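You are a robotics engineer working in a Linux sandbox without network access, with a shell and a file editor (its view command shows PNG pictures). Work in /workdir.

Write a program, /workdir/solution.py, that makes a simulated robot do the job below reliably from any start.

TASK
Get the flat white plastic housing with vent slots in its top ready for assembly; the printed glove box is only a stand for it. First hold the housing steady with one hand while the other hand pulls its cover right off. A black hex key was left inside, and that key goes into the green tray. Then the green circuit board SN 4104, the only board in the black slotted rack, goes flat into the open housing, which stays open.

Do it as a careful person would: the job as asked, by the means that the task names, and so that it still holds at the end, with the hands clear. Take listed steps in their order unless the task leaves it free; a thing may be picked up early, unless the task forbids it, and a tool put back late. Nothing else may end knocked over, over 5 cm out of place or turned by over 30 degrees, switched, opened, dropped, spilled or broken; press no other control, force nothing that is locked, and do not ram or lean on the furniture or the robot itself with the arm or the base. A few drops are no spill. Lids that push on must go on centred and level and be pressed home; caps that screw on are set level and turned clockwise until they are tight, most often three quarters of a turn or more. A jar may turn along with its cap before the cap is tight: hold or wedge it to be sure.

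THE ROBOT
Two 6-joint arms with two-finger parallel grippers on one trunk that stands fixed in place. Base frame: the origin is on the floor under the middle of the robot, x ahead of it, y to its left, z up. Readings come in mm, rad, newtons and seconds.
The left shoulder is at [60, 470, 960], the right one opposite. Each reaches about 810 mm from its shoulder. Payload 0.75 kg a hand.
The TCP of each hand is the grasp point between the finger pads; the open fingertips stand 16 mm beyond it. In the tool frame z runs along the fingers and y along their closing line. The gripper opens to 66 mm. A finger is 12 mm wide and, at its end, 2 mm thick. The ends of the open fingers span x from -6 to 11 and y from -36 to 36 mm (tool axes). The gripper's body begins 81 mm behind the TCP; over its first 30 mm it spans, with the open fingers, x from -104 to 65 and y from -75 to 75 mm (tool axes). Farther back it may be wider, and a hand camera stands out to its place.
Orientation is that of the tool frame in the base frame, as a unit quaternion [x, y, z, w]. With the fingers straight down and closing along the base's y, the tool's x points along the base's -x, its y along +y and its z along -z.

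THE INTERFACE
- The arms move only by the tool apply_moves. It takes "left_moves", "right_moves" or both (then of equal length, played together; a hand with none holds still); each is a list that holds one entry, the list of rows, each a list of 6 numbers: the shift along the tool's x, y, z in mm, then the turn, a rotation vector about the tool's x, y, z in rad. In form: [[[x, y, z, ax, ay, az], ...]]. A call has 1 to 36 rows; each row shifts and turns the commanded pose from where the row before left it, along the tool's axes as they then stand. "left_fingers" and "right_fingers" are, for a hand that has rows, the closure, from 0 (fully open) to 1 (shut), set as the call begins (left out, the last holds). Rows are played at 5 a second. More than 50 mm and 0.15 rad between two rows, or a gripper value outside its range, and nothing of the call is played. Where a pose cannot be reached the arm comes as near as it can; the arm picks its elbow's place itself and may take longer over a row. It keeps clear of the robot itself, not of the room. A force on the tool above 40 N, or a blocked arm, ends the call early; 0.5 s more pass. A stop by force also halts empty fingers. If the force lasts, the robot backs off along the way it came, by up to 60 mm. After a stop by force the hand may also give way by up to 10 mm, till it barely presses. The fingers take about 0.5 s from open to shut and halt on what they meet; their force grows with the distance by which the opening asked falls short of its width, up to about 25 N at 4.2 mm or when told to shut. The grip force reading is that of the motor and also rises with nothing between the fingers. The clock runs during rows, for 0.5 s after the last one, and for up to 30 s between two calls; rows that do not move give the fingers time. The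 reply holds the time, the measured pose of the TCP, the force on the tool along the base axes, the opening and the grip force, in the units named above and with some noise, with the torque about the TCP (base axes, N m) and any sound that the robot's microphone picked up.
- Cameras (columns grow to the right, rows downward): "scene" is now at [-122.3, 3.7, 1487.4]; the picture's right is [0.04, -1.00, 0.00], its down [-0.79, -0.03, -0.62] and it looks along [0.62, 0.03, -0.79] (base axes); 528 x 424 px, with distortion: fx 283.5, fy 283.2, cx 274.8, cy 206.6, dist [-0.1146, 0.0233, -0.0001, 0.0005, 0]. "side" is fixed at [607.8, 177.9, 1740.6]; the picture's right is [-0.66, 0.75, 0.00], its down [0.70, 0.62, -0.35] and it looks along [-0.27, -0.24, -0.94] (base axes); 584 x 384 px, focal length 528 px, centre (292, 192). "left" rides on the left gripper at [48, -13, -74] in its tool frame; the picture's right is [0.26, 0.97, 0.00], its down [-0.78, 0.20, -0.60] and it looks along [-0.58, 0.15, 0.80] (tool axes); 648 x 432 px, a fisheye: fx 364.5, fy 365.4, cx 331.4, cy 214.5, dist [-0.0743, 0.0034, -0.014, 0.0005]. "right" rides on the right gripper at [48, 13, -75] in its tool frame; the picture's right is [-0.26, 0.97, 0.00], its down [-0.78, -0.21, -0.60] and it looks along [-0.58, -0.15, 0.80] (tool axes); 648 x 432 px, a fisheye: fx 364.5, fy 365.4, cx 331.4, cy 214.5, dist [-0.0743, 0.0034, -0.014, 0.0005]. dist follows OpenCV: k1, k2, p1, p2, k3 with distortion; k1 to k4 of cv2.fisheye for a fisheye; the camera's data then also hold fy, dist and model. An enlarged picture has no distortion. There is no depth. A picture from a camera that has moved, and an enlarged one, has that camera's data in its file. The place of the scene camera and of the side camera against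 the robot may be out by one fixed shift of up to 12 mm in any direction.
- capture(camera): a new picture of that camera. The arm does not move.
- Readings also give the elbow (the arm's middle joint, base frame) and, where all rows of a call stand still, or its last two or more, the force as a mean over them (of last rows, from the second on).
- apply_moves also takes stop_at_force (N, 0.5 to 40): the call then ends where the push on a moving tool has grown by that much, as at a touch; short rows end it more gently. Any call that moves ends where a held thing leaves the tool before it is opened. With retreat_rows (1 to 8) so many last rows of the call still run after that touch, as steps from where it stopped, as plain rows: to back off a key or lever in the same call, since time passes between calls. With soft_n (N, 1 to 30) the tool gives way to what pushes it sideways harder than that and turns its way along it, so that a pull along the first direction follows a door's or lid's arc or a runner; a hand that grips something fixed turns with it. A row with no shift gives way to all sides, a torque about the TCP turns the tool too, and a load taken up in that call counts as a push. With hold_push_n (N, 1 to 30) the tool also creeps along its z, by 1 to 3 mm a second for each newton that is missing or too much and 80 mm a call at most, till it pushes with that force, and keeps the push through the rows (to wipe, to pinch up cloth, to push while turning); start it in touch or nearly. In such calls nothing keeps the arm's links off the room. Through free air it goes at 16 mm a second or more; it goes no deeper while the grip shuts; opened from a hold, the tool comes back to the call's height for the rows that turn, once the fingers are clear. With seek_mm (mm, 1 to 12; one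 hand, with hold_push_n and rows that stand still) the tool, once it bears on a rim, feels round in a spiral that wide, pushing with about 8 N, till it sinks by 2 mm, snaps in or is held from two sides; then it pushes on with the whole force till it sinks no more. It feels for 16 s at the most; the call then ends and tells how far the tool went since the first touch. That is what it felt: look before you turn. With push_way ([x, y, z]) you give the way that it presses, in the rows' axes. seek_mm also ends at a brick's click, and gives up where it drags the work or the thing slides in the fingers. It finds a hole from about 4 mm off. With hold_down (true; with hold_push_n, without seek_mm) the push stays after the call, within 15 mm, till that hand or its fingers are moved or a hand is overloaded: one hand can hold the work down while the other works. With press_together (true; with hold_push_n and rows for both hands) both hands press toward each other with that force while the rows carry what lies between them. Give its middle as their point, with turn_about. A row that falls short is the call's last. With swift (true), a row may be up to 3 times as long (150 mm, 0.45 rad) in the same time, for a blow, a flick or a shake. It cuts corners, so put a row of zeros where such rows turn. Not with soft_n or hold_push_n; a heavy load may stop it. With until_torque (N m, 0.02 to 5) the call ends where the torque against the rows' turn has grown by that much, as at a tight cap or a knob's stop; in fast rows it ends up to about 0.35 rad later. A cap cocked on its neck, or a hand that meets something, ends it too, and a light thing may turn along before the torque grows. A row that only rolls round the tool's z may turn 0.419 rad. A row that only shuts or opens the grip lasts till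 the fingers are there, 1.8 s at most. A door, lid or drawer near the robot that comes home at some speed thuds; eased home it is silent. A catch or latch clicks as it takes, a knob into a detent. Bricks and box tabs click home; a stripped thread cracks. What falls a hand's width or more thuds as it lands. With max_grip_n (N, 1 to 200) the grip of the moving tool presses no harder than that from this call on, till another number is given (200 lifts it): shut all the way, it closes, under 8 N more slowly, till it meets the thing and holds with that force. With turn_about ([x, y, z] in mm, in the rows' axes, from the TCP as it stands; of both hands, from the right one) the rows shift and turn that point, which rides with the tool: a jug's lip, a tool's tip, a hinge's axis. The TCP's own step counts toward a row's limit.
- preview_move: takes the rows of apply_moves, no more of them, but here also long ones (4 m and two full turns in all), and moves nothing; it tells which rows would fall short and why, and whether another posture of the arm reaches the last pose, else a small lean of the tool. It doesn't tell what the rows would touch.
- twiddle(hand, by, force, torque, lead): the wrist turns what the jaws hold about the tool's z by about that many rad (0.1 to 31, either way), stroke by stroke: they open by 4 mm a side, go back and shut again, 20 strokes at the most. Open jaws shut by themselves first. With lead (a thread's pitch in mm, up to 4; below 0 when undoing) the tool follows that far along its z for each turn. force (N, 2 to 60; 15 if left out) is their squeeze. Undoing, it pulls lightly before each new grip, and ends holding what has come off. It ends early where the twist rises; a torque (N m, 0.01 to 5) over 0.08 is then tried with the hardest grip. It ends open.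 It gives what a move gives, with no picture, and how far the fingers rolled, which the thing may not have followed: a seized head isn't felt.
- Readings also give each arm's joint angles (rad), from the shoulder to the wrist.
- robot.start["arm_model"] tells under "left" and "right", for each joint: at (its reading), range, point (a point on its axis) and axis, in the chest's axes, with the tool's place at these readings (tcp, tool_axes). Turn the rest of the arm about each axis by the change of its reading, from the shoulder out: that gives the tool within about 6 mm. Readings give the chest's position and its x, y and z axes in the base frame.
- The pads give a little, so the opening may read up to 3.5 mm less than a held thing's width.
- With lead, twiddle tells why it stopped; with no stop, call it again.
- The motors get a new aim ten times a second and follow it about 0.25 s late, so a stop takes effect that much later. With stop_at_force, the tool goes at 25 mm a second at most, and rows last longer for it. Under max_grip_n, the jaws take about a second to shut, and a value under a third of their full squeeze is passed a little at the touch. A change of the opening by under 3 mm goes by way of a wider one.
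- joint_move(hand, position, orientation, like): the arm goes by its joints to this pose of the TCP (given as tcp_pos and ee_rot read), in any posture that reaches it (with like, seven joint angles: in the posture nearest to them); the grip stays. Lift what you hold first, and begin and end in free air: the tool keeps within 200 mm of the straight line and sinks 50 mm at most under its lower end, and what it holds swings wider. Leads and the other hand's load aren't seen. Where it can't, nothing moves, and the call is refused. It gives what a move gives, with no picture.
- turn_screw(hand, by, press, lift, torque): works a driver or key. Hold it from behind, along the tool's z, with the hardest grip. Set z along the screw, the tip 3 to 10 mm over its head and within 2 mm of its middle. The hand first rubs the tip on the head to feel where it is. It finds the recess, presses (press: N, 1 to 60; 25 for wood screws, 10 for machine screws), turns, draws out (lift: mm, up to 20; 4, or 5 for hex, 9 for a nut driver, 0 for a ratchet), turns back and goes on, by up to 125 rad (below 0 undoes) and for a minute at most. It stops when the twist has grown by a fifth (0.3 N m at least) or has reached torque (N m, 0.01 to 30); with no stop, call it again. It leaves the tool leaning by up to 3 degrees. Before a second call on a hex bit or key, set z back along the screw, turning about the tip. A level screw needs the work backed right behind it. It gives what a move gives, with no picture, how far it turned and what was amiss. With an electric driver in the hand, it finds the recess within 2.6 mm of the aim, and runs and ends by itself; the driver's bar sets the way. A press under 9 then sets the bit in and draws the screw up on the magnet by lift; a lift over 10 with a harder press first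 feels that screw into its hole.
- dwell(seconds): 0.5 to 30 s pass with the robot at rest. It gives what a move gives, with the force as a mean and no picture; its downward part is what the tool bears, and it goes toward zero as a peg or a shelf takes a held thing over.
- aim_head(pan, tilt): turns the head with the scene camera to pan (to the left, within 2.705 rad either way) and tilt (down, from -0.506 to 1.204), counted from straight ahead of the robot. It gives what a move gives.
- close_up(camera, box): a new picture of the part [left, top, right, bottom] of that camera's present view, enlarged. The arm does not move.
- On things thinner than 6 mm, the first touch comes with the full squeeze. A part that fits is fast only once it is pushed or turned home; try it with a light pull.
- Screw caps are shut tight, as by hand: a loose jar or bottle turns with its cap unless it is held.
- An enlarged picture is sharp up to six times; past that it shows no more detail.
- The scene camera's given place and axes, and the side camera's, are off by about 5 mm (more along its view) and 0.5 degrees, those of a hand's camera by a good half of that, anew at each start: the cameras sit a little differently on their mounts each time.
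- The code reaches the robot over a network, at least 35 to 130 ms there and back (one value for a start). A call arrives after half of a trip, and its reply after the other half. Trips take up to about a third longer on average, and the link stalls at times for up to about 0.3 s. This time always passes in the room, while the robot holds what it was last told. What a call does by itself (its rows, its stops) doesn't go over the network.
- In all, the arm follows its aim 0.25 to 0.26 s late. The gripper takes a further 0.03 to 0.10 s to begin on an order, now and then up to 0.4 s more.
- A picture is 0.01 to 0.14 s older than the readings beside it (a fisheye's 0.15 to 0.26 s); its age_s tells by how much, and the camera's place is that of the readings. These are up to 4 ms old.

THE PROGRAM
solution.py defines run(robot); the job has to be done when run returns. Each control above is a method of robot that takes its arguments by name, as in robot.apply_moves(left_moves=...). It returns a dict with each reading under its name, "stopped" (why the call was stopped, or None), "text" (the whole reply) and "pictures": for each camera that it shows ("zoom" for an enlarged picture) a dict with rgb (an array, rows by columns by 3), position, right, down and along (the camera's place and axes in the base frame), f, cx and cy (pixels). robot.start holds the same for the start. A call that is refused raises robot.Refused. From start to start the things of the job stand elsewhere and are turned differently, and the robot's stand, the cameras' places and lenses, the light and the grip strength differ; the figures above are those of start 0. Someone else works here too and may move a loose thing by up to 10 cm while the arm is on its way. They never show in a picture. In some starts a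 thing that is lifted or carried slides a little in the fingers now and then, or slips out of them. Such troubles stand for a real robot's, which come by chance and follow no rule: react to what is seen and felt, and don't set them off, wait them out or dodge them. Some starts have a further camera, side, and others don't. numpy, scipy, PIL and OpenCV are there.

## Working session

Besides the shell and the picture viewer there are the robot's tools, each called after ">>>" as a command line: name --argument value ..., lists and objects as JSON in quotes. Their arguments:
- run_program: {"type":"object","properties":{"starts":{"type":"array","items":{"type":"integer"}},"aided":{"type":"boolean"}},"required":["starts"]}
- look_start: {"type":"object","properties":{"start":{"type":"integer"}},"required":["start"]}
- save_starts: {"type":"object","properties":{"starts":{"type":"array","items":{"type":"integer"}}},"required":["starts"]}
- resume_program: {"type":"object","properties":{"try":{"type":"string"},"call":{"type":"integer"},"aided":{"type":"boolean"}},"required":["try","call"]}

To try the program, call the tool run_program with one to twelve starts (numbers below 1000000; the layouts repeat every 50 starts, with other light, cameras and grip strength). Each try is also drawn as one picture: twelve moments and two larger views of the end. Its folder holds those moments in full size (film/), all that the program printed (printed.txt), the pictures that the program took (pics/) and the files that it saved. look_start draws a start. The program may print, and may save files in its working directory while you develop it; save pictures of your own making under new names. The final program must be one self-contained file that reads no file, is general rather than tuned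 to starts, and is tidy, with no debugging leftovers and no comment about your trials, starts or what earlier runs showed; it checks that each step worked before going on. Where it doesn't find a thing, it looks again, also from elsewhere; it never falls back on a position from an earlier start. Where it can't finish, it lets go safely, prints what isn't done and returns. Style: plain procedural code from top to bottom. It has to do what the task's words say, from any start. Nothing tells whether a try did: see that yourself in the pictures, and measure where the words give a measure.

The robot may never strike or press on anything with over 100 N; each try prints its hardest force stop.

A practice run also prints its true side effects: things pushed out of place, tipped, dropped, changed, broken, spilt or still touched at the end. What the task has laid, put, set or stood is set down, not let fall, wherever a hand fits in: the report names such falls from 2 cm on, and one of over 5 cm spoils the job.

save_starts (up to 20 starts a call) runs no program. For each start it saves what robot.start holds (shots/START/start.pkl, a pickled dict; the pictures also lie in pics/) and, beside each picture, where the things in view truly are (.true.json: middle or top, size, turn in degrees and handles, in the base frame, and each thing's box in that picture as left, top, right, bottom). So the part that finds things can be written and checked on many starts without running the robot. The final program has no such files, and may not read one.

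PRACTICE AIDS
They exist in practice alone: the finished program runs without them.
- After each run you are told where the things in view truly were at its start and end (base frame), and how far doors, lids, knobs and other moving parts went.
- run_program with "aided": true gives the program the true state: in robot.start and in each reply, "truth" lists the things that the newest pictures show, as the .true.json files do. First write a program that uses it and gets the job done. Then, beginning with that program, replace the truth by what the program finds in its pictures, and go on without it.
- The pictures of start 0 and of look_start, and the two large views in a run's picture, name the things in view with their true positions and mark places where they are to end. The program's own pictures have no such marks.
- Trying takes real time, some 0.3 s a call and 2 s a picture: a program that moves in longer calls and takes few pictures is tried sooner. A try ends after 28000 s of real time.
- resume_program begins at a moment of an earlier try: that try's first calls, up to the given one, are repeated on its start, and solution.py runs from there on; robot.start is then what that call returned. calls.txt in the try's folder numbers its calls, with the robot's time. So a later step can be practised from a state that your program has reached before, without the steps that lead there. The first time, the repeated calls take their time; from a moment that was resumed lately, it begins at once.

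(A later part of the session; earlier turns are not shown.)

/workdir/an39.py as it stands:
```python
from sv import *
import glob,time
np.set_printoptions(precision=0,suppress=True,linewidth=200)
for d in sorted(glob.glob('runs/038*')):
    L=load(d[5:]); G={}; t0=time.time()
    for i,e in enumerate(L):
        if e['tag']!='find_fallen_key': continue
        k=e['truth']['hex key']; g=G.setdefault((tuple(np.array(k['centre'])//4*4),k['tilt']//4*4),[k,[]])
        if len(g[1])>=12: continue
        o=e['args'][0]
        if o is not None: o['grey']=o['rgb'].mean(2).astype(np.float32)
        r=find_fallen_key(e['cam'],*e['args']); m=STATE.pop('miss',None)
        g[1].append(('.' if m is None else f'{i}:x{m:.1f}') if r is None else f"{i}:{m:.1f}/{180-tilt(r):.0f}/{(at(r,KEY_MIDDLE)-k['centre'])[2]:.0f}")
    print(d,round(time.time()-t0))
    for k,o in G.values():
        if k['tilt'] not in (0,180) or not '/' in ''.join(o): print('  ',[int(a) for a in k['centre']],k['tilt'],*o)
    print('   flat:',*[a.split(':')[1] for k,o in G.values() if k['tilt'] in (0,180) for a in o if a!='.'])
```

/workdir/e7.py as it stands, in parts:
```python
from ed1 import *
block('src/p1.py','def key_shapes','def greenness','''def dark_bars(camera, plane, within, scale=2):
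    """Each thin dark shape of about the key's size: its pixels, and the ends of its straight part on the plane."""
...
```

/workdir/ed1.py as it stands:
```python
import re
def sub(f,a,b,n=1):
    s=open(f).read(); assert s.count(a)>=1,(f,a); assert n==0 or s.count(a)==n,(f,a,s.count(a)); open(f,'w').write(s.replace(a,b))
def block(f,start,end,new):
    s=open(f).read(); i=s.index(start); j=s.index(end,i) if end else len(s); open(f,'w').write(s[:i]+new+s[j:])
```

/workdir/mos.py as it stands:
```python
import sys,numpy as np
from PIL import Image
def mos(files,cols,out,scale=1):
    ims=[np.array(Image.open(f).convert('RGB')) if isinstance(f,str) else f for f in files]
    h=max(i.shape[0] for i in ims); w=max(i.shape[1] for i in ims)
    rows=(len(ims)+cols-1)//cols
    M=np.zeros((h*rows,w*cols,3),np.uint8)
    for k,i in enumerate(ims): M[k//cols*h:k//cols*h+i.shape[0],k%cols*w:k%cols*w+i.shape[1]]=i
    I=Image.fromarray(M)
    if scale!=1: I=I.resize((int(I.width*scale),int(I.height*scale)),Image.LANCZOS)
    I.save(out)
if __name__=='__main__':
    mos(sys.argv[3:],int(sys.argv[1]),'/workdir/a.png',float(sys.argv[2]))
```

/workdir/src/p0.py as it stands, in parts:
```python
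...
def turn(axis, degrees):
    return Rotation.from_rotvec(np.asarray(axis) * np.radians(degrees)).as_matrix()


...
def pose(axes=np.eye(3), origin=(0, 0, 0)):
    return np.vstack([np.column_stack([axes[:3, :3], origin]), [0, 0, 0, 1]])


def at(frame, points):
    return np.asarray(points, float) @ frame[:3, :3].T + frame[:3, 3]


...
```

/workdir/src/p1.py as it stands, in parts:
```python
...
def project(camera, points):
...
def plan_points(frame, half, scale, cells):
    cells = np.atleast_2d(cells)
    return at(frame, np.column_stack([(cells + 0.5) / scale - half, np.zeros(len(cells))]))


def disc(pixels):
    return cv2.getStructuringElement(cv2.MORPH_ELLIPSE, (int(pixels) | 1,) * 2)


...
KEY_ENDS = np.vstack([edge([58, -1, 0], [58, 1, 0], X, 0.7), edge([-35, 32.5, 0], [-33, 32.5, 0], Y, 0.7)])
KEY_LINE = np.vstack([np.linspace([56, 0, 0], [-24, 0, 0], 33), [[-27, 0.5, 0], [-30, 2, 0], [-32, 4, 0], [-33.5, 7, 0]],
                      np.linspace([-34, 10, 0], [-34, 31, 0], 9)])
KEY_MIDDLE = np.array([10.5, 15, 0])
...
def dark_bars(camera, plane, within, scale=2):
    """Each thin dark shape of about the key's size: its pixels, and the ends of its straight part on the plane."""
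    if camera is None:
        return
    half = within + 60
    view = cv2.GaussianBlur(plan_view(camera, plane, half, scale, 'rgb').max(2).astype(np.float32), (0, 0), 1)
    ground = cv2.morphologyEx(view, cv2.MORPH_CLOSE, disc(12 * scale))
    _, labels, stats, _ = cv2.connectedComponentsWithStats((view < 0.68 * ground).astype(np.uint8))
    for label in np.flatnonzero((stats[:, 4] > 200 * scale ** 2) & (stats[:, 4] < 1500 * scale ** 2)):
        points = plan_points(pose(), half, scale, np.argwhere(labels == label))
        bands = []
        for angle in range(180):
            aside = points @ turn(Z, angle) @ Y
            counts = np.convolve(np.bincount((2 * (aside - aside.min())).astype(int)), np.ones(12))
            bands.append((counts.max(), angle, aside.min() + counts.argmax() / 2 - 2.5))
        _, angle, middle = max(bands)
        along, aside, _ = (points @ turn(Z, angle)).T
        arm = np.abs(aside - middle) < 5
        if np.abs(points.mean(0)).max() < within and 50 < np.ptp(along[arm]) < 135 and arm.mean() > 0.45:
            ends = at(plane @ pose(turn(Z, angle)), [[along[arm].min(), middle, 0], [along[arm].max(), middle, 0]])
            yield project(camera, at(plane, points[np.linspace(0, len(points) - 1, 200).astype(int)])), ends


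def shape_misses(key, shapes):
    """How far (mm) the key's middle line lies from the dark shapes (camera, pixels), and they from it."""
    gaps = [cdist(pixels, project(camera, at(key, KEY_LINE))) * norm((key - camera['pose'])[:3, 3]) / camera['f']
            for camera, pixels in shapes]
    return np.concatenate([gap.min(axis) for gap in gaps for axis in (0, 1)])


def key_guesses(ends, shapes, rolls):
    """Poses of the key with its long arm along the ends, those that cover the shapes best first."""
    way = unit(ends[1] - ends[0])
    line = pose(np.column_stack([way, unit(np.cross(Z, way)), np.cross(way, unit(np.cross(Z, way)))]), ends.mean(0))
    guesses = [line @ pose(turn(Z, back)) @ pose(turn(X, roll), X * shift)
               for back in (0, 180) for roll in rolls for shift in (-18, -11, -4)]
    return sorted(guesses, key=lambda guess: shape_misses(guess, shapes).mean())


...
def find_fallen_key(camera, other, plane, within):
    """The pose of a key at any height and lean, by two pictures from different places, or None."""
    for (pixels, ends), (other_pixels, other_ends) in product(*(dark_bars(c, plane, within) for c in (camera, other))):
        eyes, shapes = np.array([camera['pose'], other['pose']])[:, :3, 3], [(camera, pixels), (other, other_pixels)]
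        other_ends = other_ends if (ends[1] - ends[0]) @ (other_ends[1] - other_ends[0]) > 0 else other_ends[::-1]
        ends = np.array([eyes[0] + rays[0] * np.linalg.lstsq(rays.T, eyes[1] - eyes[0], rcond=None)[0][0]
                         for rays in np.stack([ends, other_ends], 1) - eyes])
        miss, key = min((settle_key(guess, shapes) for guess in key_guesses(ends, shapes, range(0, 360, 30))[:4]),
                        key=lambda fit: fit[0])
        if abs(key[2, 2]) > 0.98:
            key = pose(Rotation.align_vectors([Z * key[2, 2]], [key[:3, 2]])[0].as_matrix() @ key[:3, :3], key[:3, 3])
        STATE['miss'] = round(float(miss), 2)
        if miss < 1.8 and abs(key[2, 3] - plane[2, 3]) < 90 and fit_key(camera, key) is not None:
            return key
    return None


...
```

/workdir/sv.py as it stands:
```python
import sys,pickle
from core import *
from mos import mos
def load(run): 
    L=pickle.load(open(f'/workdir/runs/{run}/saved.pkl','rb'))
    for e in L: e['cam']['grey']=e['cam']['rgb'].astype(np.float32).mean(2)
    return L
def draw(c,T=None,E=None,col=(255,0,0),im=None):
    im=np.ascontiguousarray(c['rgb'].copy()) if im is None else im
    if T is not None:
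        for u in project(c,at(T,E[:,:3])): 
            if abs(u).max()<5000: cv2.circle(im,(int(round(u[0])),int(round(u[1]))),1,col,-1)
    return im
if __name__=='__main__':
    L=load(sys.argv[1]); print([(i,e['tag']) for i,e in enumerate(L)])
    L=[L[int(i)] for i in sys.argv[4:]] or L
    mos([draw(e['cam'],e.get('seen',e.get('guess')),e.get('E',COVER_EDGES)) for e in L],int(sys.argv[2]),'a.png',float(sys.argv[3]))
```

```bash
cd /workdir && python3 - <<'E'
from ed1 import *
block('src/p1.py',"    _, labels, stats, _ = cv2.connectedComponentsWithStats((view < 0.68","def shape_misses",'''    dark = (view < 0.68 * ground).astype(np.uint8)
    _, labels, stats, _ = cv2.connectedComponentsWithStats(dark)
    depth = cv2.distanceTransform(cv2.morphologyEx(dark, cv2.MORPH_CLOSE, disc(2 * scale)), cv2.DIST_L2, 5)
    spine = (depth > cv2.dilate(depth, disc(3)) - 0.6) & (depth > scale)
    for label in np.flatnonzero((stats[:, 4] > 200 * scale ** 2) & (stats[:, 4] < 1500 * scale ** 2)):
        points = plan_points(pose(), half, scale, np.argwhere((labels == label) & spine))
        if len(points) < 60 or np.abs(points.mean(0)).max() > within:
            continue
        bands = []
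        for angle in range(180):
            aside = points @ turn(Z, angle) @ Y
            counts = np.convolve(np.bincount((2 * (aside - aside.min())).astype(int)), np.ones(5))
            bands.append((counts.max(), angle, aside.min() + counts.argmax() / 2 - 0.75))
        _, angle, middle = max(bands)
        along, aside, _ = (points @ turn(Z, angle)).T
        along = along[np.abs(aside - middle) < 3]
        if 45 < np.ptp(along) < 130 and len(along) > 0.4 * len(points):
            ends = at(plane @ pose(turn(Z, angle)), [[along.min(), middle, 0], [along.max(), middle, 0]])
            yield project(camera, at(plane, points[::1 + len(points) // 250])), ends


''')
sub('src/p1.py','np.linspace([56, 0, 0]','np.linspace([55, 0, 0]')
sub('src/p1.py','[-34, 31, 0], 9','[-34, 30, 0], 9')
sub('src/p1.py','miss < 1.8','miss < 1.6')
sub('src/p1.py','(-18, -11, -4)','(-18, -12, -6)')
E
./mk.sh exp4.py; python3 an39.py | grep -v "85[45]\] [0-9]* [. ]*$"
```

```text
runs/038_start23 13
   [315, 211, 822] 160 . 78:x9.3 .
   flat: 0.9/12/5 0.7/0/-1 0.7/161/8 0.7/180/1 0.7/180/6 x2.1 0.7/180/3
runs/038_start27 45
   [364, 161, 837] 133 . 24:0.7/134/13
   [357, 213, 805] 57 . 98:x1.0 100:0.8/55/7
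   [358, 207, 806] 83 . 133:x7.4 134:0.7/84/12 . 137:x2.6 138:0.7/83/7 . . 142:x4.9 143:x5.3 . .
   flat: x2.8 1.1/13/16 x2.1 1.0/0/17 x2.0 0.7/0/10 x1.6 0.7/0/8 x2.0 0.7/180/10 x2.0 0.8/180/6 x1.7 0.7/180/8 x1.7 0.7/0/9 x1.3 0.7/180/8 x1.4 0.7/180/7
runs/038_start28 34
   [427, 154, 872] 84 . 23:0.8/80/6 . . . 28:0.8/83/7 29:x1.7 . . 33:0.9/77/3 34:x8.2 .
   [418, 183, 855] 65 183:1.0/117/9
   [424, 185, 854] 91 188:1.4/114/10 . .
   [429, 186, 855] 113 193:1.1/116/11 .
   [428, 186, 854] 99 201:1.0/123/7 .
   [430, 186, 855] 105 206:1.3/99/9
   [429, 186, 854] 93 211:1.1/100/4
   [433, 187, 855] 109 219:1.0/122/11
   flat: x2.8 0.8/0/7 x2.0 0.7/180/6 0.8/180/6 0.7/180/2 0.7/180/3 0.7/180/5
runs/038_start34 8
   [425, 236, 806] 97 . . 24:0.7/99/14 25:0.8/91/13 . . 29:x6.5 30:0.8/91/11 . 33:0.7/100/13 34:0.9/95/14 .
   flat:
runs/038_start35 27
   [469, 45, 890] 22 . 23:x7.0 . . 28:0.7/20/9
   [469, 33, 873] 101 91:0.8/103/9 92:1.2/103/7 . . 97:0.8/104/3
   flat: 0.9/0/13 0.7/0/3 0.7/180/5 0.7/180/4 1.3/180/-3 1.1/180/6 0.8/160/10 x1.9 1.1/180/6 x1.9 0.8/0/1 x1.8 0.8/0/6 x2.1 0.7/180/3
runs/038_start36 27
   [426, 47, 885] 16 28:1.0/38/-2 30:0.8/16/15
   [435, 49, 883] 64 76:0.9/62/15 77:0.8/62/17 . . 82:0.8/62/18
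   [371, 190, 814] 48 . . 125:0.7/50/17
   flat: 0.7/0/15 0.7/0/16 0.8/0/16 0.7/180/14 0.6/180/14 0.7/0/14 0.7/180/14 0.7/180/14 0.8/180/10 0.6/0/19 0.7/180/16
```

```bash
cd /workdir && cat > an40.py <<'E'
from sv import *
ims=[]
for a in sys.argv[1:]:
    run,idx=a.split(':'); L=load(run)
    for i in idx.split(','):
        e=L[int(i)]; o=e['args'][0]; o['grey']=o['rgb'].mean(2).astype(np.float32)
        for c in (e['cam'],o):
            im=np.ascontiguousarray(c['rgb'].copy())
            for px,ends in dark_bars(c,*e['args'][1:]):
                for u in px: cv2.circle(im,(int(u[0]),int(u[1])),1,(255,0,0),-1)
                for u in project(c,ends): cv2.circle(im,(int(u[0]),int(u[1])),4,(255,255,0),-1)
            ims.append(im)
mos(ims,4,'a.png',0.55)
E
python3 an40.py 038_start23:78,79 038_start35:22,23 038_start27:133,142
```

```text
Traceback (most recent call last):
  File "/workdir/an40.py", line 6, in <module>
    e=L[int(i)]; o=e['args'][0]; o['grey']=o['rgb'].mean(2).astype(np.float32)
                                           ~^^^^^^^
IndexError: only integers, slices (`:`), ellipsis (`...`), numpy.newaxis (`None`) and integer or boolean arrays are valid indices
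```

View /workdir/a.png

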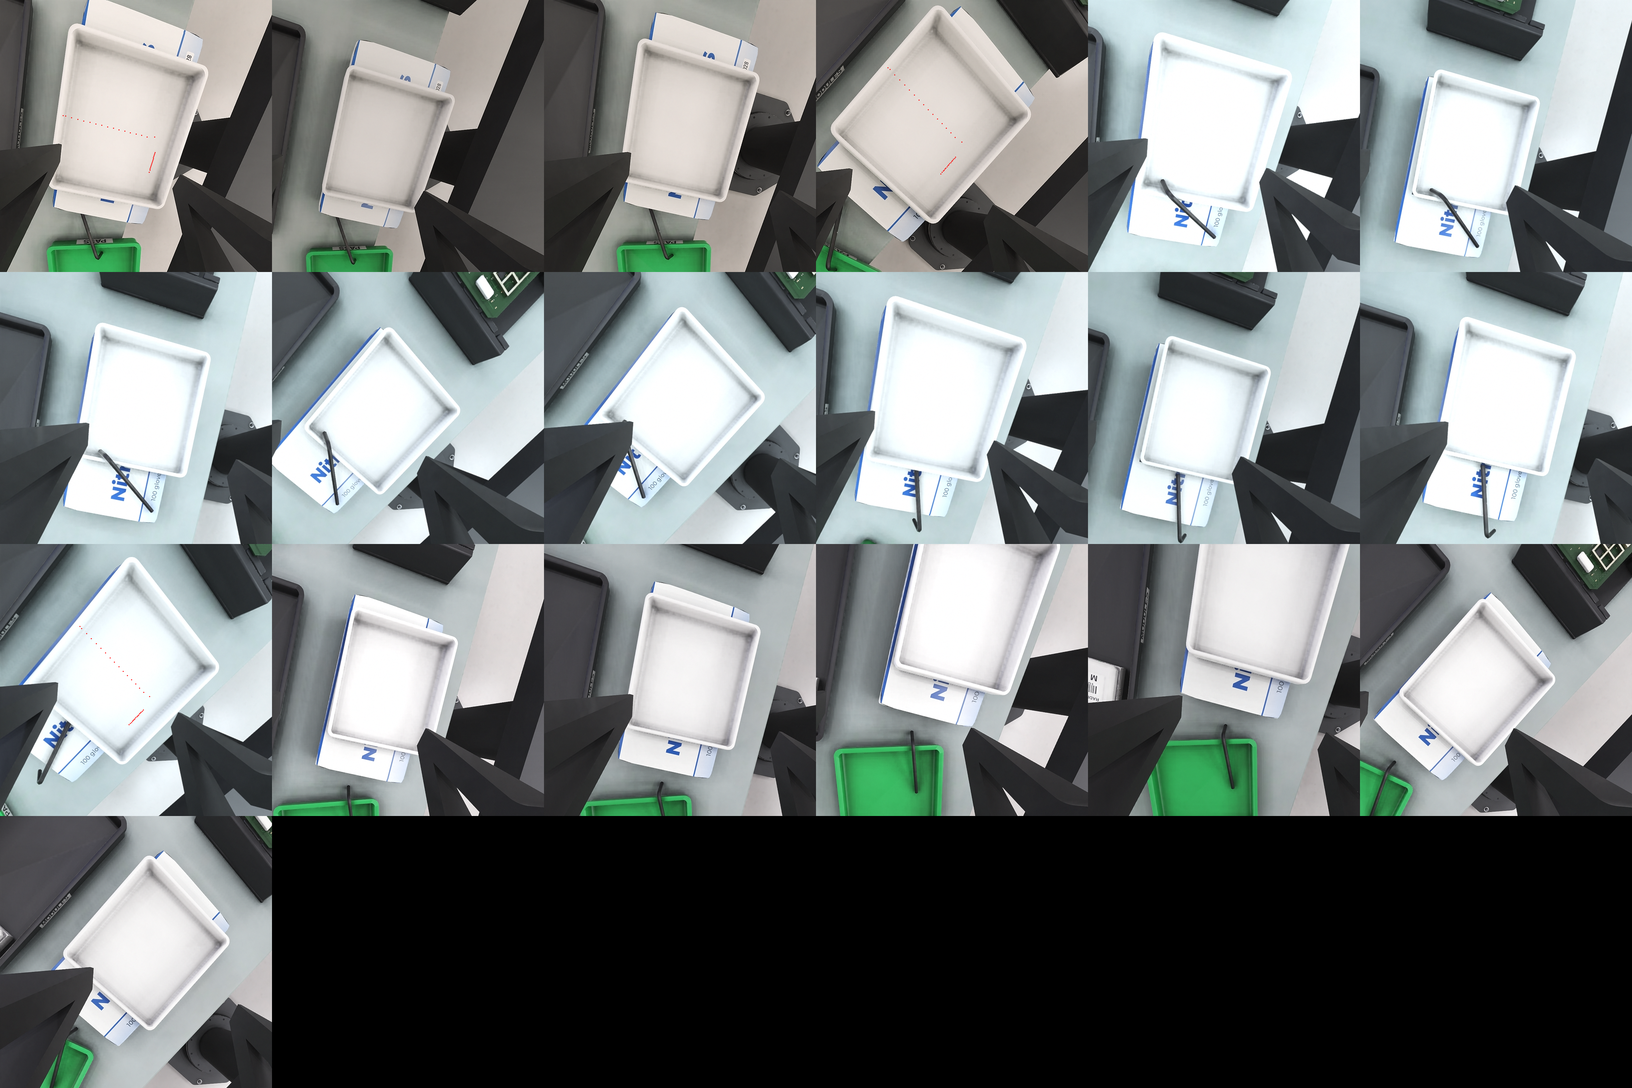

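```bash
cd /workdir && python3 an40.py 038_start23:78,80 038_start35:22,23 038_start27:133,142
```

```text
(no output)
```

```bash
cd /workdir && ls && cat mk.sh && wc -l src/*.py && cat src/p0.py
```

```text
V.pkl
a.png
an1.py
an10.py
an11.py
an12.py
an13.py
an14.py
an15.py
an16.py
an17.py
an18.py
an19.py
an2.py
an20.py
an21.py
an22.py
an23.py
an24.py
an25.py
an26.py
an27.py
an28.py
an29.py
an3.py
an30.py
an31.py
an32.py
an33.py
an34.py
an35.py
an36.py
an37.py
an38.py
an39.py
an4.py
an40.py
an5.py
an6.py
an7.py
an8.py
an8a.py
an9.py
b.png
core.py
core_old.py
e1.py
e2.py
e3.py
e4.py
e5.py
e6.py
e7.py
ed1.py
ed2.py
exp.py
jl.py
jl2.py
kin.py
lg.sh
lib.py
lib0.py
lk.sh
ls.sh
m_scene.png
m_side.png
mk.sh
mos.py
pics
plot.py
rim2.py
rimset.pkl
rimset.py
rimset2.pkl
runs
shots
solution.py
src
src_v1
src_v2
src_v3
src_v4
src_v5
src_v6
src_v7
start0
sv.py
t_rim.py
tl.py
vis.py
#!/bin/bash
cd /workdir/src; cat p0.py p1.py $(ls p2.py 2>/dev/null) p3.py $(ls p4.py 2>/dev/null) > ../core.py; cat ../core.py $1 dev.py > ../solution.py; cd ..; python3 -c "import solution"
   75 src/dev.py
    0 src/exp.py
   39 src/exp2.py
   29 src/exp3.py
   32 src/exp4.py
  386 src/p0.py
  521 src/p1.py
  152 src/p3.py
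  724 src/p4.py
 1958 total
"""Opens the vented housing, puts the hex key into the green tray and lays the circuit board into the housing.

Lengths are in mm. A pose is a 4 x 4 matrix. A hand's pose has the tool's axes and lies midway between the fingertips.
"""
from itertools import product

import cv2
import numpy as np
from numpy.linalg import inv, norm
from scipy.ndimage import gaussian_filter1d, map_coordinates
from scipy.optimize import least_squares
from scipy.spatial.distance import cdist
from scipy.spatial.transform import Rotation

STATE = {}
ARMS = {}
X, Y, Z = np.eye(3)
NOTHING = np.zeros((0, 3))


# ---------------------------------------------------------------- geometry

def unit(vector):
    return np.asarray(vector, float) / norm(vector)


def turn(axis, degrees):
    return Rotation.from_rotvec(np.asarray(axis) * np.radians(degrees)).as_matrix()


def rotvec(matrix):
    return Rotation.from_matrix(matrix[:3, :3]).as_rotvec()


def pose(axes=np.eye(3), origin=(0, 0, 0)):
    return np.vstack([np.column_stack([axes[:3, :3], origin]), [0, 0, 0, 1]])


def at(frame, points):
    return np.asarray(points, float) @ frame[:3, :3].T + frame[:3, 3]


def shifted(frame, shift):
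    return pose(frame, frame[:3, 3] + shift)


def heading(frame):
    return np.degrees(np.arctan2(frame[1, 0] - frame[0, 1], frame[0, 0] + frame[1, 1]))


def tilt(frame):
    return np.degrees(np.arccos(np.clip(frame[2, 2], -1, 1)))


def levelled(frame):
    return pose(turn(Z, heading(frame)), frame[:3, 3])


def between(start, end, step, angle_step):
    """Evenly spaced poses on the straight way from start (left out) to end."""
    shift, spin = end[:3, 3] - start[:3, 3], rotvec(end @ inv(start))
    count = int(max(norm(shift) / step, norm(spin) / angle_step)) + 1
    return [pose(Rotation.from_rotvec(spin * part).as_matrix() @ start[:3, :3], start[:3, 3] + shift * part)
            for part in np.arange(1, count + 1) / count]


# ---------------------------------------------------------------- the arms

SIDE = {'left': -1, 'right': 1}
UPPER_ARM, UPPER_BEND, FOREARM = 305.94, 0.1974, 300.0
TIP = np.array([3.5, 0, 16])
WRIST_TO_TIP = TIP + [0, 0, 200]
FLANGE = np.array([[0, 0, 1.0], [0, 1, 0], [-1, 0, 0]])
JOINT_MIN = np.array([-3.054, -1.815, 0.035, -3.054, -1.833, -3.054])
JOINT_MAX = np.array([3.054, 1.222, 3.107, 3.054, 2.199, 3.054])
JOINT_PLAY = np.radians([[-0.15, 0, -0.32, -0.12, -0.25, -0.1], [0.15, 0.68, 0.36, 0.08, 0.05, 0.12]])
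SHOULDER_LOAD = np.radians([-2.3, -0.76]) / 500
JOINT_SAG = np.radians([0, -0.6, 0, 0, 0, 0])
ERROR_DOUBT = np.array([*np.radians([1.2, 1, 1.3, 3, 1.7, 4.5]), 7, 7, 7])
ERROR_DRIFT = np.array([*np.radians([0.1, 0.1, 0.1, 0.2, 0.2, 0.2]), 4, 4, 3])
SIGHT_NOISE = np.array([0.3, 0.3, 0.3, *np.radians([0.2, 0.2, 0.4])])
FULL_REACH = 596
OPENING = 66


def pointing(azimuth, pitch, roll=0):
    """Tool axes for fingers that point to azimuth and dip by pitch; at roll 0 the hand's camera is underneath."""
    return turn(Z, azimuth) @ turn(Y, pitch) @ turn(X, roll) @ FLANGE


def shoulder(hand):
    return np.array([60.0, -470.0 * SIDE[hand], 960.0])


def forward(hand, joints):
    waist, lift, elbow, twist, bend, roll = np.degrees(joints)
    side = SIDE[hand]
    upper = turn(Z, side * waist) @ turn(Y, lift + np.degrees(UPPER_BEND))
    fore = turn(Z, side * waist) @ turn(Y, lift + elbow - 90)
    tool = fore @ turn(X, side * twist) @ turn(Y, bend) @ turn(X, side * roll) @ FLANGE
    return pose(tool, shoulder(hand) + upper @ Z * UPPER_ARM + fore @ X * FOREARM + tool @ WRIST_TO_TIP)


def inverse(hand, target, reach=FULL_REACH, margin=0.06, offsets=0):
    """The joint angles for a pose, less their offsets, or None where the arm can't take it."""
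    wrist = at(target, -WRIST_TO_TIP) - shoulder(hand)
    span = norm(wrist)
    if not 200 < span < reach:
        return None
    waist = np.arctan2(wrist[1], wrist[0])
    lift = (np.arccos(wrist[2] / span) - UPPER_BEND
            - np.arccos((span ** 2 + UPPER_ARM ** 2 - FOREARM ** 2) / (2 * span * UPPER_ARM)))
    elbow = np.pi + UPPER_BEND - np.arccos((UPPER_ARM ** 2 + FOREARM ** 2 - span ** 2) / (2 * UPPER_ARM * FOREARM))
    rest = (turn(Z, np.degrees(waist)) @ turn(Y, np.degrees(lift + elbow) - 90)).T @ target[:3, :3] @ FLANGE.T
    side = SIDE[hand]
    joints = np.array([side * waist, lift, elbow, side * np.arctan2(rest[1, 0], -rest[2, 0]),
                       np.arccos(np.clip(rest[0, 0], -1, 1)), side * np.arctan2(rest[0, 1], rest[0, 2])]) - offsets
    inside = np.all(joints > JOINT_MIN + margin) and np.all(joints < JOINT_MAX - margin)
    return joints if inside and joints[4] > 3 * margin else None


def read_pose(hand):
    reply = STATE['reply']
    tool = pose(Rotation.from_quat(reply[hand + '_ee_rot']).as_matrix(), reply[hand + '_tcp_pos'])
    return pose(tool, at(tool, TIP))


def read_joints(hand):
    joints = inverse(hand, read_pose(hand), UPPER_ARM + FOREARM, 0)
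    return np.delete(STATE['reply'][hand + '_joint angles'], 2) if joints is None else joints


def opening(hand):
    return STATE['reply'][hand + '_opening']


def true_pose(hand, joints, errors=None):
    """Where the hand is at these readings, given the arm's errors: six joint offsets and a shift of its base."""
    errors = ARMS[hand]['errors'] if errors is None else errors
    return shifted(forward(hand, joints + errors[:6]), errors[6:])


def hand_pose(hand):
    return true_pose(hand, read_joints(hand))


def tip(hand):
    return hand_pose(hand)[:3, 3]


def forget_errors(hand):
    ARMS[hand].update(errors=np.zeros(9), doubt=np.diag(ERROR_DOUBT ** 2))


def calibrate(hand, seen, known):
    """Corrects the arm's errors (a Kalman filter) by a thing that its camera shows at seen and that lies at known."""
    def miss(errors):
        thing = true_pose(hand, read_joints(hand), errors) @ relative
        return np.concatenate([(thing - known)[:3, 3], rotvec(thing @ inv(known))])

    arm, relative = ARMS[hand], inv(hand_pose(hand)) @ seen
    before, doubt = arm['errors'], arm['doubt'] + np.diag(ERROR_DRIFT ** 2)
    for _ in range(3):
        errors = arm['errors']
        slope = np.column_stack([miss(errors + 1e-4 * step) - miss(errors) for step in np.eye(9)]) / 1e-4
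        gain = doubt @ slope.T @ inv(slope @ doubt @ slope.T + np.diag(SIGHT_NOISE ** 2))
        arm['errors'] = before - gain @ (miss(errors) - slope @ (errors - before))
    arm['doubt'] = doubt - gain @ slope @ doubt


def solve(hand, target, reach=FULL_REACH, margin=0.06):
    errors = ARMS[hand]['errors']
    return inverse(hand, shifted(target, -errors[6:]), reach, margin, errors[:6])


def strain(hand, *targets):
    """How far the arm has to stretch beyond its comfortable reach for these poses; infinite where it can't."""
    if any(solve(hand, target, FULL_REACH - 5, 0.15) is None for target in targets):
        return np.inf
    base = shoulder(hand) + ARMS[hand]['errors'][6:]
    return max(0, *(norm(at(target, -WRIST_TO_TIP) - base) - 520 for target in targets))


def hand_points(width=OPENING):
    """Points on the outside of the fingers, their rail and the body with its cameras, in the hand's frame."""
    fingers = [[x, side * y, -back] for back in (0, 4, 8, 13, 18, 24, 31, 39, 48, 58, 70, 83, 97) for side in (-1, 1)
               for x in (-4.85 - 0.34 * back, 4.85 + 0.2 * back) for y in (width / 2, width / 2 + 1.9 + 0.42 * back)]
    rail = [[x, y, -97] for x in (-20, 20) for y in (-75, 75)]
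    body = [[x, y, z] for x, z in ((-126, -130), (-111, -104), (-88, -102), (-65, -100), (65, -97)) for y in (-30, 30)]
    return np.array(fingers + rail + body)


def intrusion(points, boxes):
    """How deep the points reach into the boxes (frame, x0, x1, y0, y1, top), which stand on the ground."""
    deepest = 0
    for frame, x0, x1, y0, y1, top in boxes:
        x, y, z = at(inv(frame), points).T
        deepest = max(deepest, np.min([x - x0, x1 - x, y - y0, y1 - y, top - z], 0).max())
    return deepest


def rise_over(points, boxes):
    """How far the points have to rise to be above the boxes."""
    rise = 0
    for frame, x0, x1, y0, y1, top in boxes:
        x, y, z = at(inv(frame), points).T
        rise = max(rise, (top - z)[(x0 < x) & (x < x1) & (y0 < y) & (y < y1)].max(initial=0))
    return rise


def first_reachable(hand, options, reach=FULL_REACH - 8, extras=()):
    """The first pose that the arm takes with room to spare, also when shifted by each of extras."""
    for option in options:
        if all(solve(hand, shifted(option, extra), reach, 0.15) is not None for extra in (0, *extras)):
            return option
    return None


def leads(hand, joints):
    """How far each joint trails its order while its angle falls (first row) and while it grows (second row)."""
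    lever = norm((at(forward(hand, joints), -WRIST_TO_TIP / 2) - shoulder(hand))[:2])
    trailing = JOINT_PLAY.copy()
    trailing[:, 1] += ARMS[hand]['stiction'] + lever * SHOULDER_LOAD
    return trailing


def drive(hand, path, width=None, pressing=False, rest=1, **limits):
    """Plays a list of joint angles, each joint led by its friction. Returns False after a stop.

    A free move teaches the shoulder's friction or, after a stop, where the robot's command was left. From one
    pressing call to the next the path goes on from the last aim, so what the hand is short of stays as force.
    """
    arm = ARMS[hand]
    joints = arm['aim'] if pressing and arm['loaded'] else read_joints(hand)
    last, rows, driven = forward(hand, arm['order']), [], False
    if path and arm['loaded'] and not pressing:
        arm['order'] = joints + np.clip(arm['order'] - joints, *leads(hand, joints))
    for following in path:
        way = (following > joints).astype(int)
        going = np.abs(following - joints) > np.radians(np.where(way == arm['way'], 0.02, 0.07))
        arm['way'] = np.where(going, way, arm['way'])
        arm['order'] = np.where(going, following + leads(hand, following)[way, range(6)], arm['order'])
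        joints, driven = np.where(going, following, joints), driven or going[1]
        for frame in between(last, forward(hand, arm['order']), 45, 0.14):
            step = pose(origin=TIP) @ inv(last) @ frame @ pose(origin=-TIP)
            rows.append([*map(float, step[:3, 3]), *map(float, rotvec(step))])
            last = frame
    if path:
        arm.update(aim=joints, loaded=pressing)
    if width is not None:
        arm['closure'] = float(1 - width / OPENING)
    rows += [[0.0] * 6] * rest
    for first in range(0, len(rows), 36):
        orders = {hand + '_moves': [rows[first:first + 36]], hand + '_fingers': arm['closure'], **limits}
        STATE['reply'] = STATE['robot'].apply_moves(**orders)
        STATE['heard'] += [line for line in STATE['reply']['text'].splitlines() if line.startswith('heard')]
        if STATE['reply']['stopped']:
            arm.update(order=read_joints(hand), aim=read_joints(hand), loaded=True, stopped=True)
            if 'held thing' in STATE['reply']['stopped']:
                raise RuntimeError(f'the {hand} hand has lost what it held')
            return False
    if driven and not pressing and arm['stopped']:
        arm.update(order=arm['order'] + read_joints(hand) - joints, stopped=False)
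    elif driven and not pressing:
        aimed, read = forward(hand, joints)[:3, 3], read_pose(hand)[:3, 3]
        too_high = (read - aimed)[2] / max(norm((aimed - shoulder(hand))[:2]), 300)
        arm['stiction'][arm['way'][1]] += np.clip(0.5 * too_high, -0.005, 0.005)
        arm['stiction'] = np.clip(arm['stiction'], -0.015, 0.015)
    return True


def is_smooth(path):
    return all(joints is not None for joints in path) and np.abs(np.diff(path, axis=0)).max(initial=0) < 0.35


def straight_path(hand, start, target, step):
    """The joint angles along a straight way, or None where the arm can't follow it."""
    path = [solve(hand, frame, FULL_REACH + 4, 0.02) for frame in between(start, target, step, step / 250)]
    return path if is_smooth(path) else None


def joint_path(hand, target, floor, body):
    """A way by the joints, arched as far as it takes to keep the points of body above floor."""
    start, goal = read_joints(hand), solve(hand, target)
    if goal is None:
        return None
    parts = np.linspace(0, 1, int(np.abs(goal - start).max() / 0.07) + 3)[1:, None]
    floor = min(floor, at(target, body)[:, 2].min() - 5, at(hand_pose(hand), body)[:, 2].min() - 5)
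    for rise in np.arange(0, 0.8, 0.05):
        path = start + (goal - start) * parts - rise * np.sin(np.pi * parts) * [0, 1, 0, 0, 0, 0]
        if min(at(true_pose(hand, joints), body)[:, 2].min() for joints in path) > floor:
            break
    return list(path)


def follow(hand, path, target, width=None, pressing=False):
    if path is None:
        raise RuntimeError(f'the {hand} arm cannot reach {target[:3, 3].round()}')
    return drive(hand, path, width, pressing)


def move(hand, target, step=25, tolerance=np.inf, width=None):
    """A straight move through free air, repeated till the hand is within tolerance (one for all axes, or three)."""
    blocked = 0
    for _ in range(7):
        done = follow(hand, straight_path(hand, hand_pose(hand), target, step), target, width)
        miss = tip(hand) - target[:3, 3]
        if done and np.all(np.abs(miss) < tolerance):
            return
        blocked += done and norm(miss) > 8
        if blocked == 3:
            break
    if norm(miss) > 8:
        raise RuntimeError(f'the {hand} hand is held up on its way')


def shift_hand(hand, shift, step=15):
    """Moves by as much of the shift as the arm reaches."""
    for part in (1, 0.8, 0.6, 0.4, 0.2):
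        target = shifted(hand_pose(hand), part * np.asarray(shift))
        if straight_path(hand, hand_pose(hand), target, step) is not None:
            return move(hand, target, step)


def travel(hand, target, width=None, load=NOTHING, step=25, headroom=35):
    """A move up, across with headroom over the housing, and down; load has the corners of a held thing."""
    body, floor = np.vstack([hand_points(), load]), STATE['top'] + headroom
    if (norm(at(target, body) - at(hand_pose(hand), body), axis=1).max() < 70
            and straight_path(hand, hand_pose(hand), target, step) is not None):
        return move(hand, target, step, width=width)
    rise = floor - at(hand_pose(hand), body)[:, 2].min()
    if rise > 3:
        shift_hand(hand, Z * rise, step)
    rise = max(0, floor - at(target, body)[:, 2].min())
    above = first_reachable(hand, [shifted(target, Z * rise * part) for part in (1, 0.7, 0.4)], FULL_REACH - 4)
    above = target if above is None else above
    for _ in range(4):
        path = straight_path(hand, hand_pose(hand), above, step) if len(load) else None
        if follow(hand, path or joint_path(hand, above, floor, body), above, width):
            return move(hand, target, step) if rise > 0 else None
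    raise RuntimeError(f'the {hand} hand is held up on its way')


def carry(hand, target, load, boxes):
    """Takes a held thing to the target, no higher over the boxes than it has to go. Returns False after a stop."""
    start, body = hand_pose(hand), np.vstack([hand_points(opening(hand)), load])
    height = start[2, 3] - target[2, 3]
    frames = between(shifted(start, -height * Z), target, 14, 0.06)
    needed = np.array([height] + [rise_over(at(frame, body), boxes) for frame in frames])
    apart = np.abs(np.arange(1, len(needed))[:, None] - np.arange(len(needed)))
    rises = (needed - 10 * np.maximum(apart - 1, 0)).max(1)
    path = [solve(hand, shifted(frame, Z * rise), FULL_REACH, 0.02) for frame, rise in zip(frames, rises)]
    return is_smooth(path) and drive(hand, path)


def aimed_pose(hand):
    return true_pose(hand, ARMS[hand]['aim']) if ARMS[hand]['loaded'] else hand_pose(hand)


def lag(hand):
    """How far a pressing hand is short of its aim."""
    return aimed_pose(hand)[:3, 3] - tip(hand)


def press_to(hand, target, step=10, width=None):
    """A straight move of the aim, for a hand that may touch something. Returns False after a stop."""
    return follow(hand, straight_path(hand, aimed_pose(hand), target, step), target, width, pressing=True)


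def nudge(hand, shift):
    return press_to(hand, shifted(aimed_pose(hand), shift))


def lower_onto(hand, target, beyond):
    """Goes down to the target, and up to beyond farther, till the hand is borne. Returns its height above the target."""
    free = press_to(hand, shifted(target, Z * 1.5), 4)
    while free and lag(hand)[2] > -2.5 and aimed_pose(hand)[2, 3] > target[2, 3] - beyond:
        free = nudge(hand, -2 * Z)
    return tip(hand)[2] - target[2, 3]


def set_fingers(hand, width, rest=5, **limits):
    for _ in range(3):
        if drive(hand, [], width, rest=rest, **limits):
            break
    return opening(hand)
```

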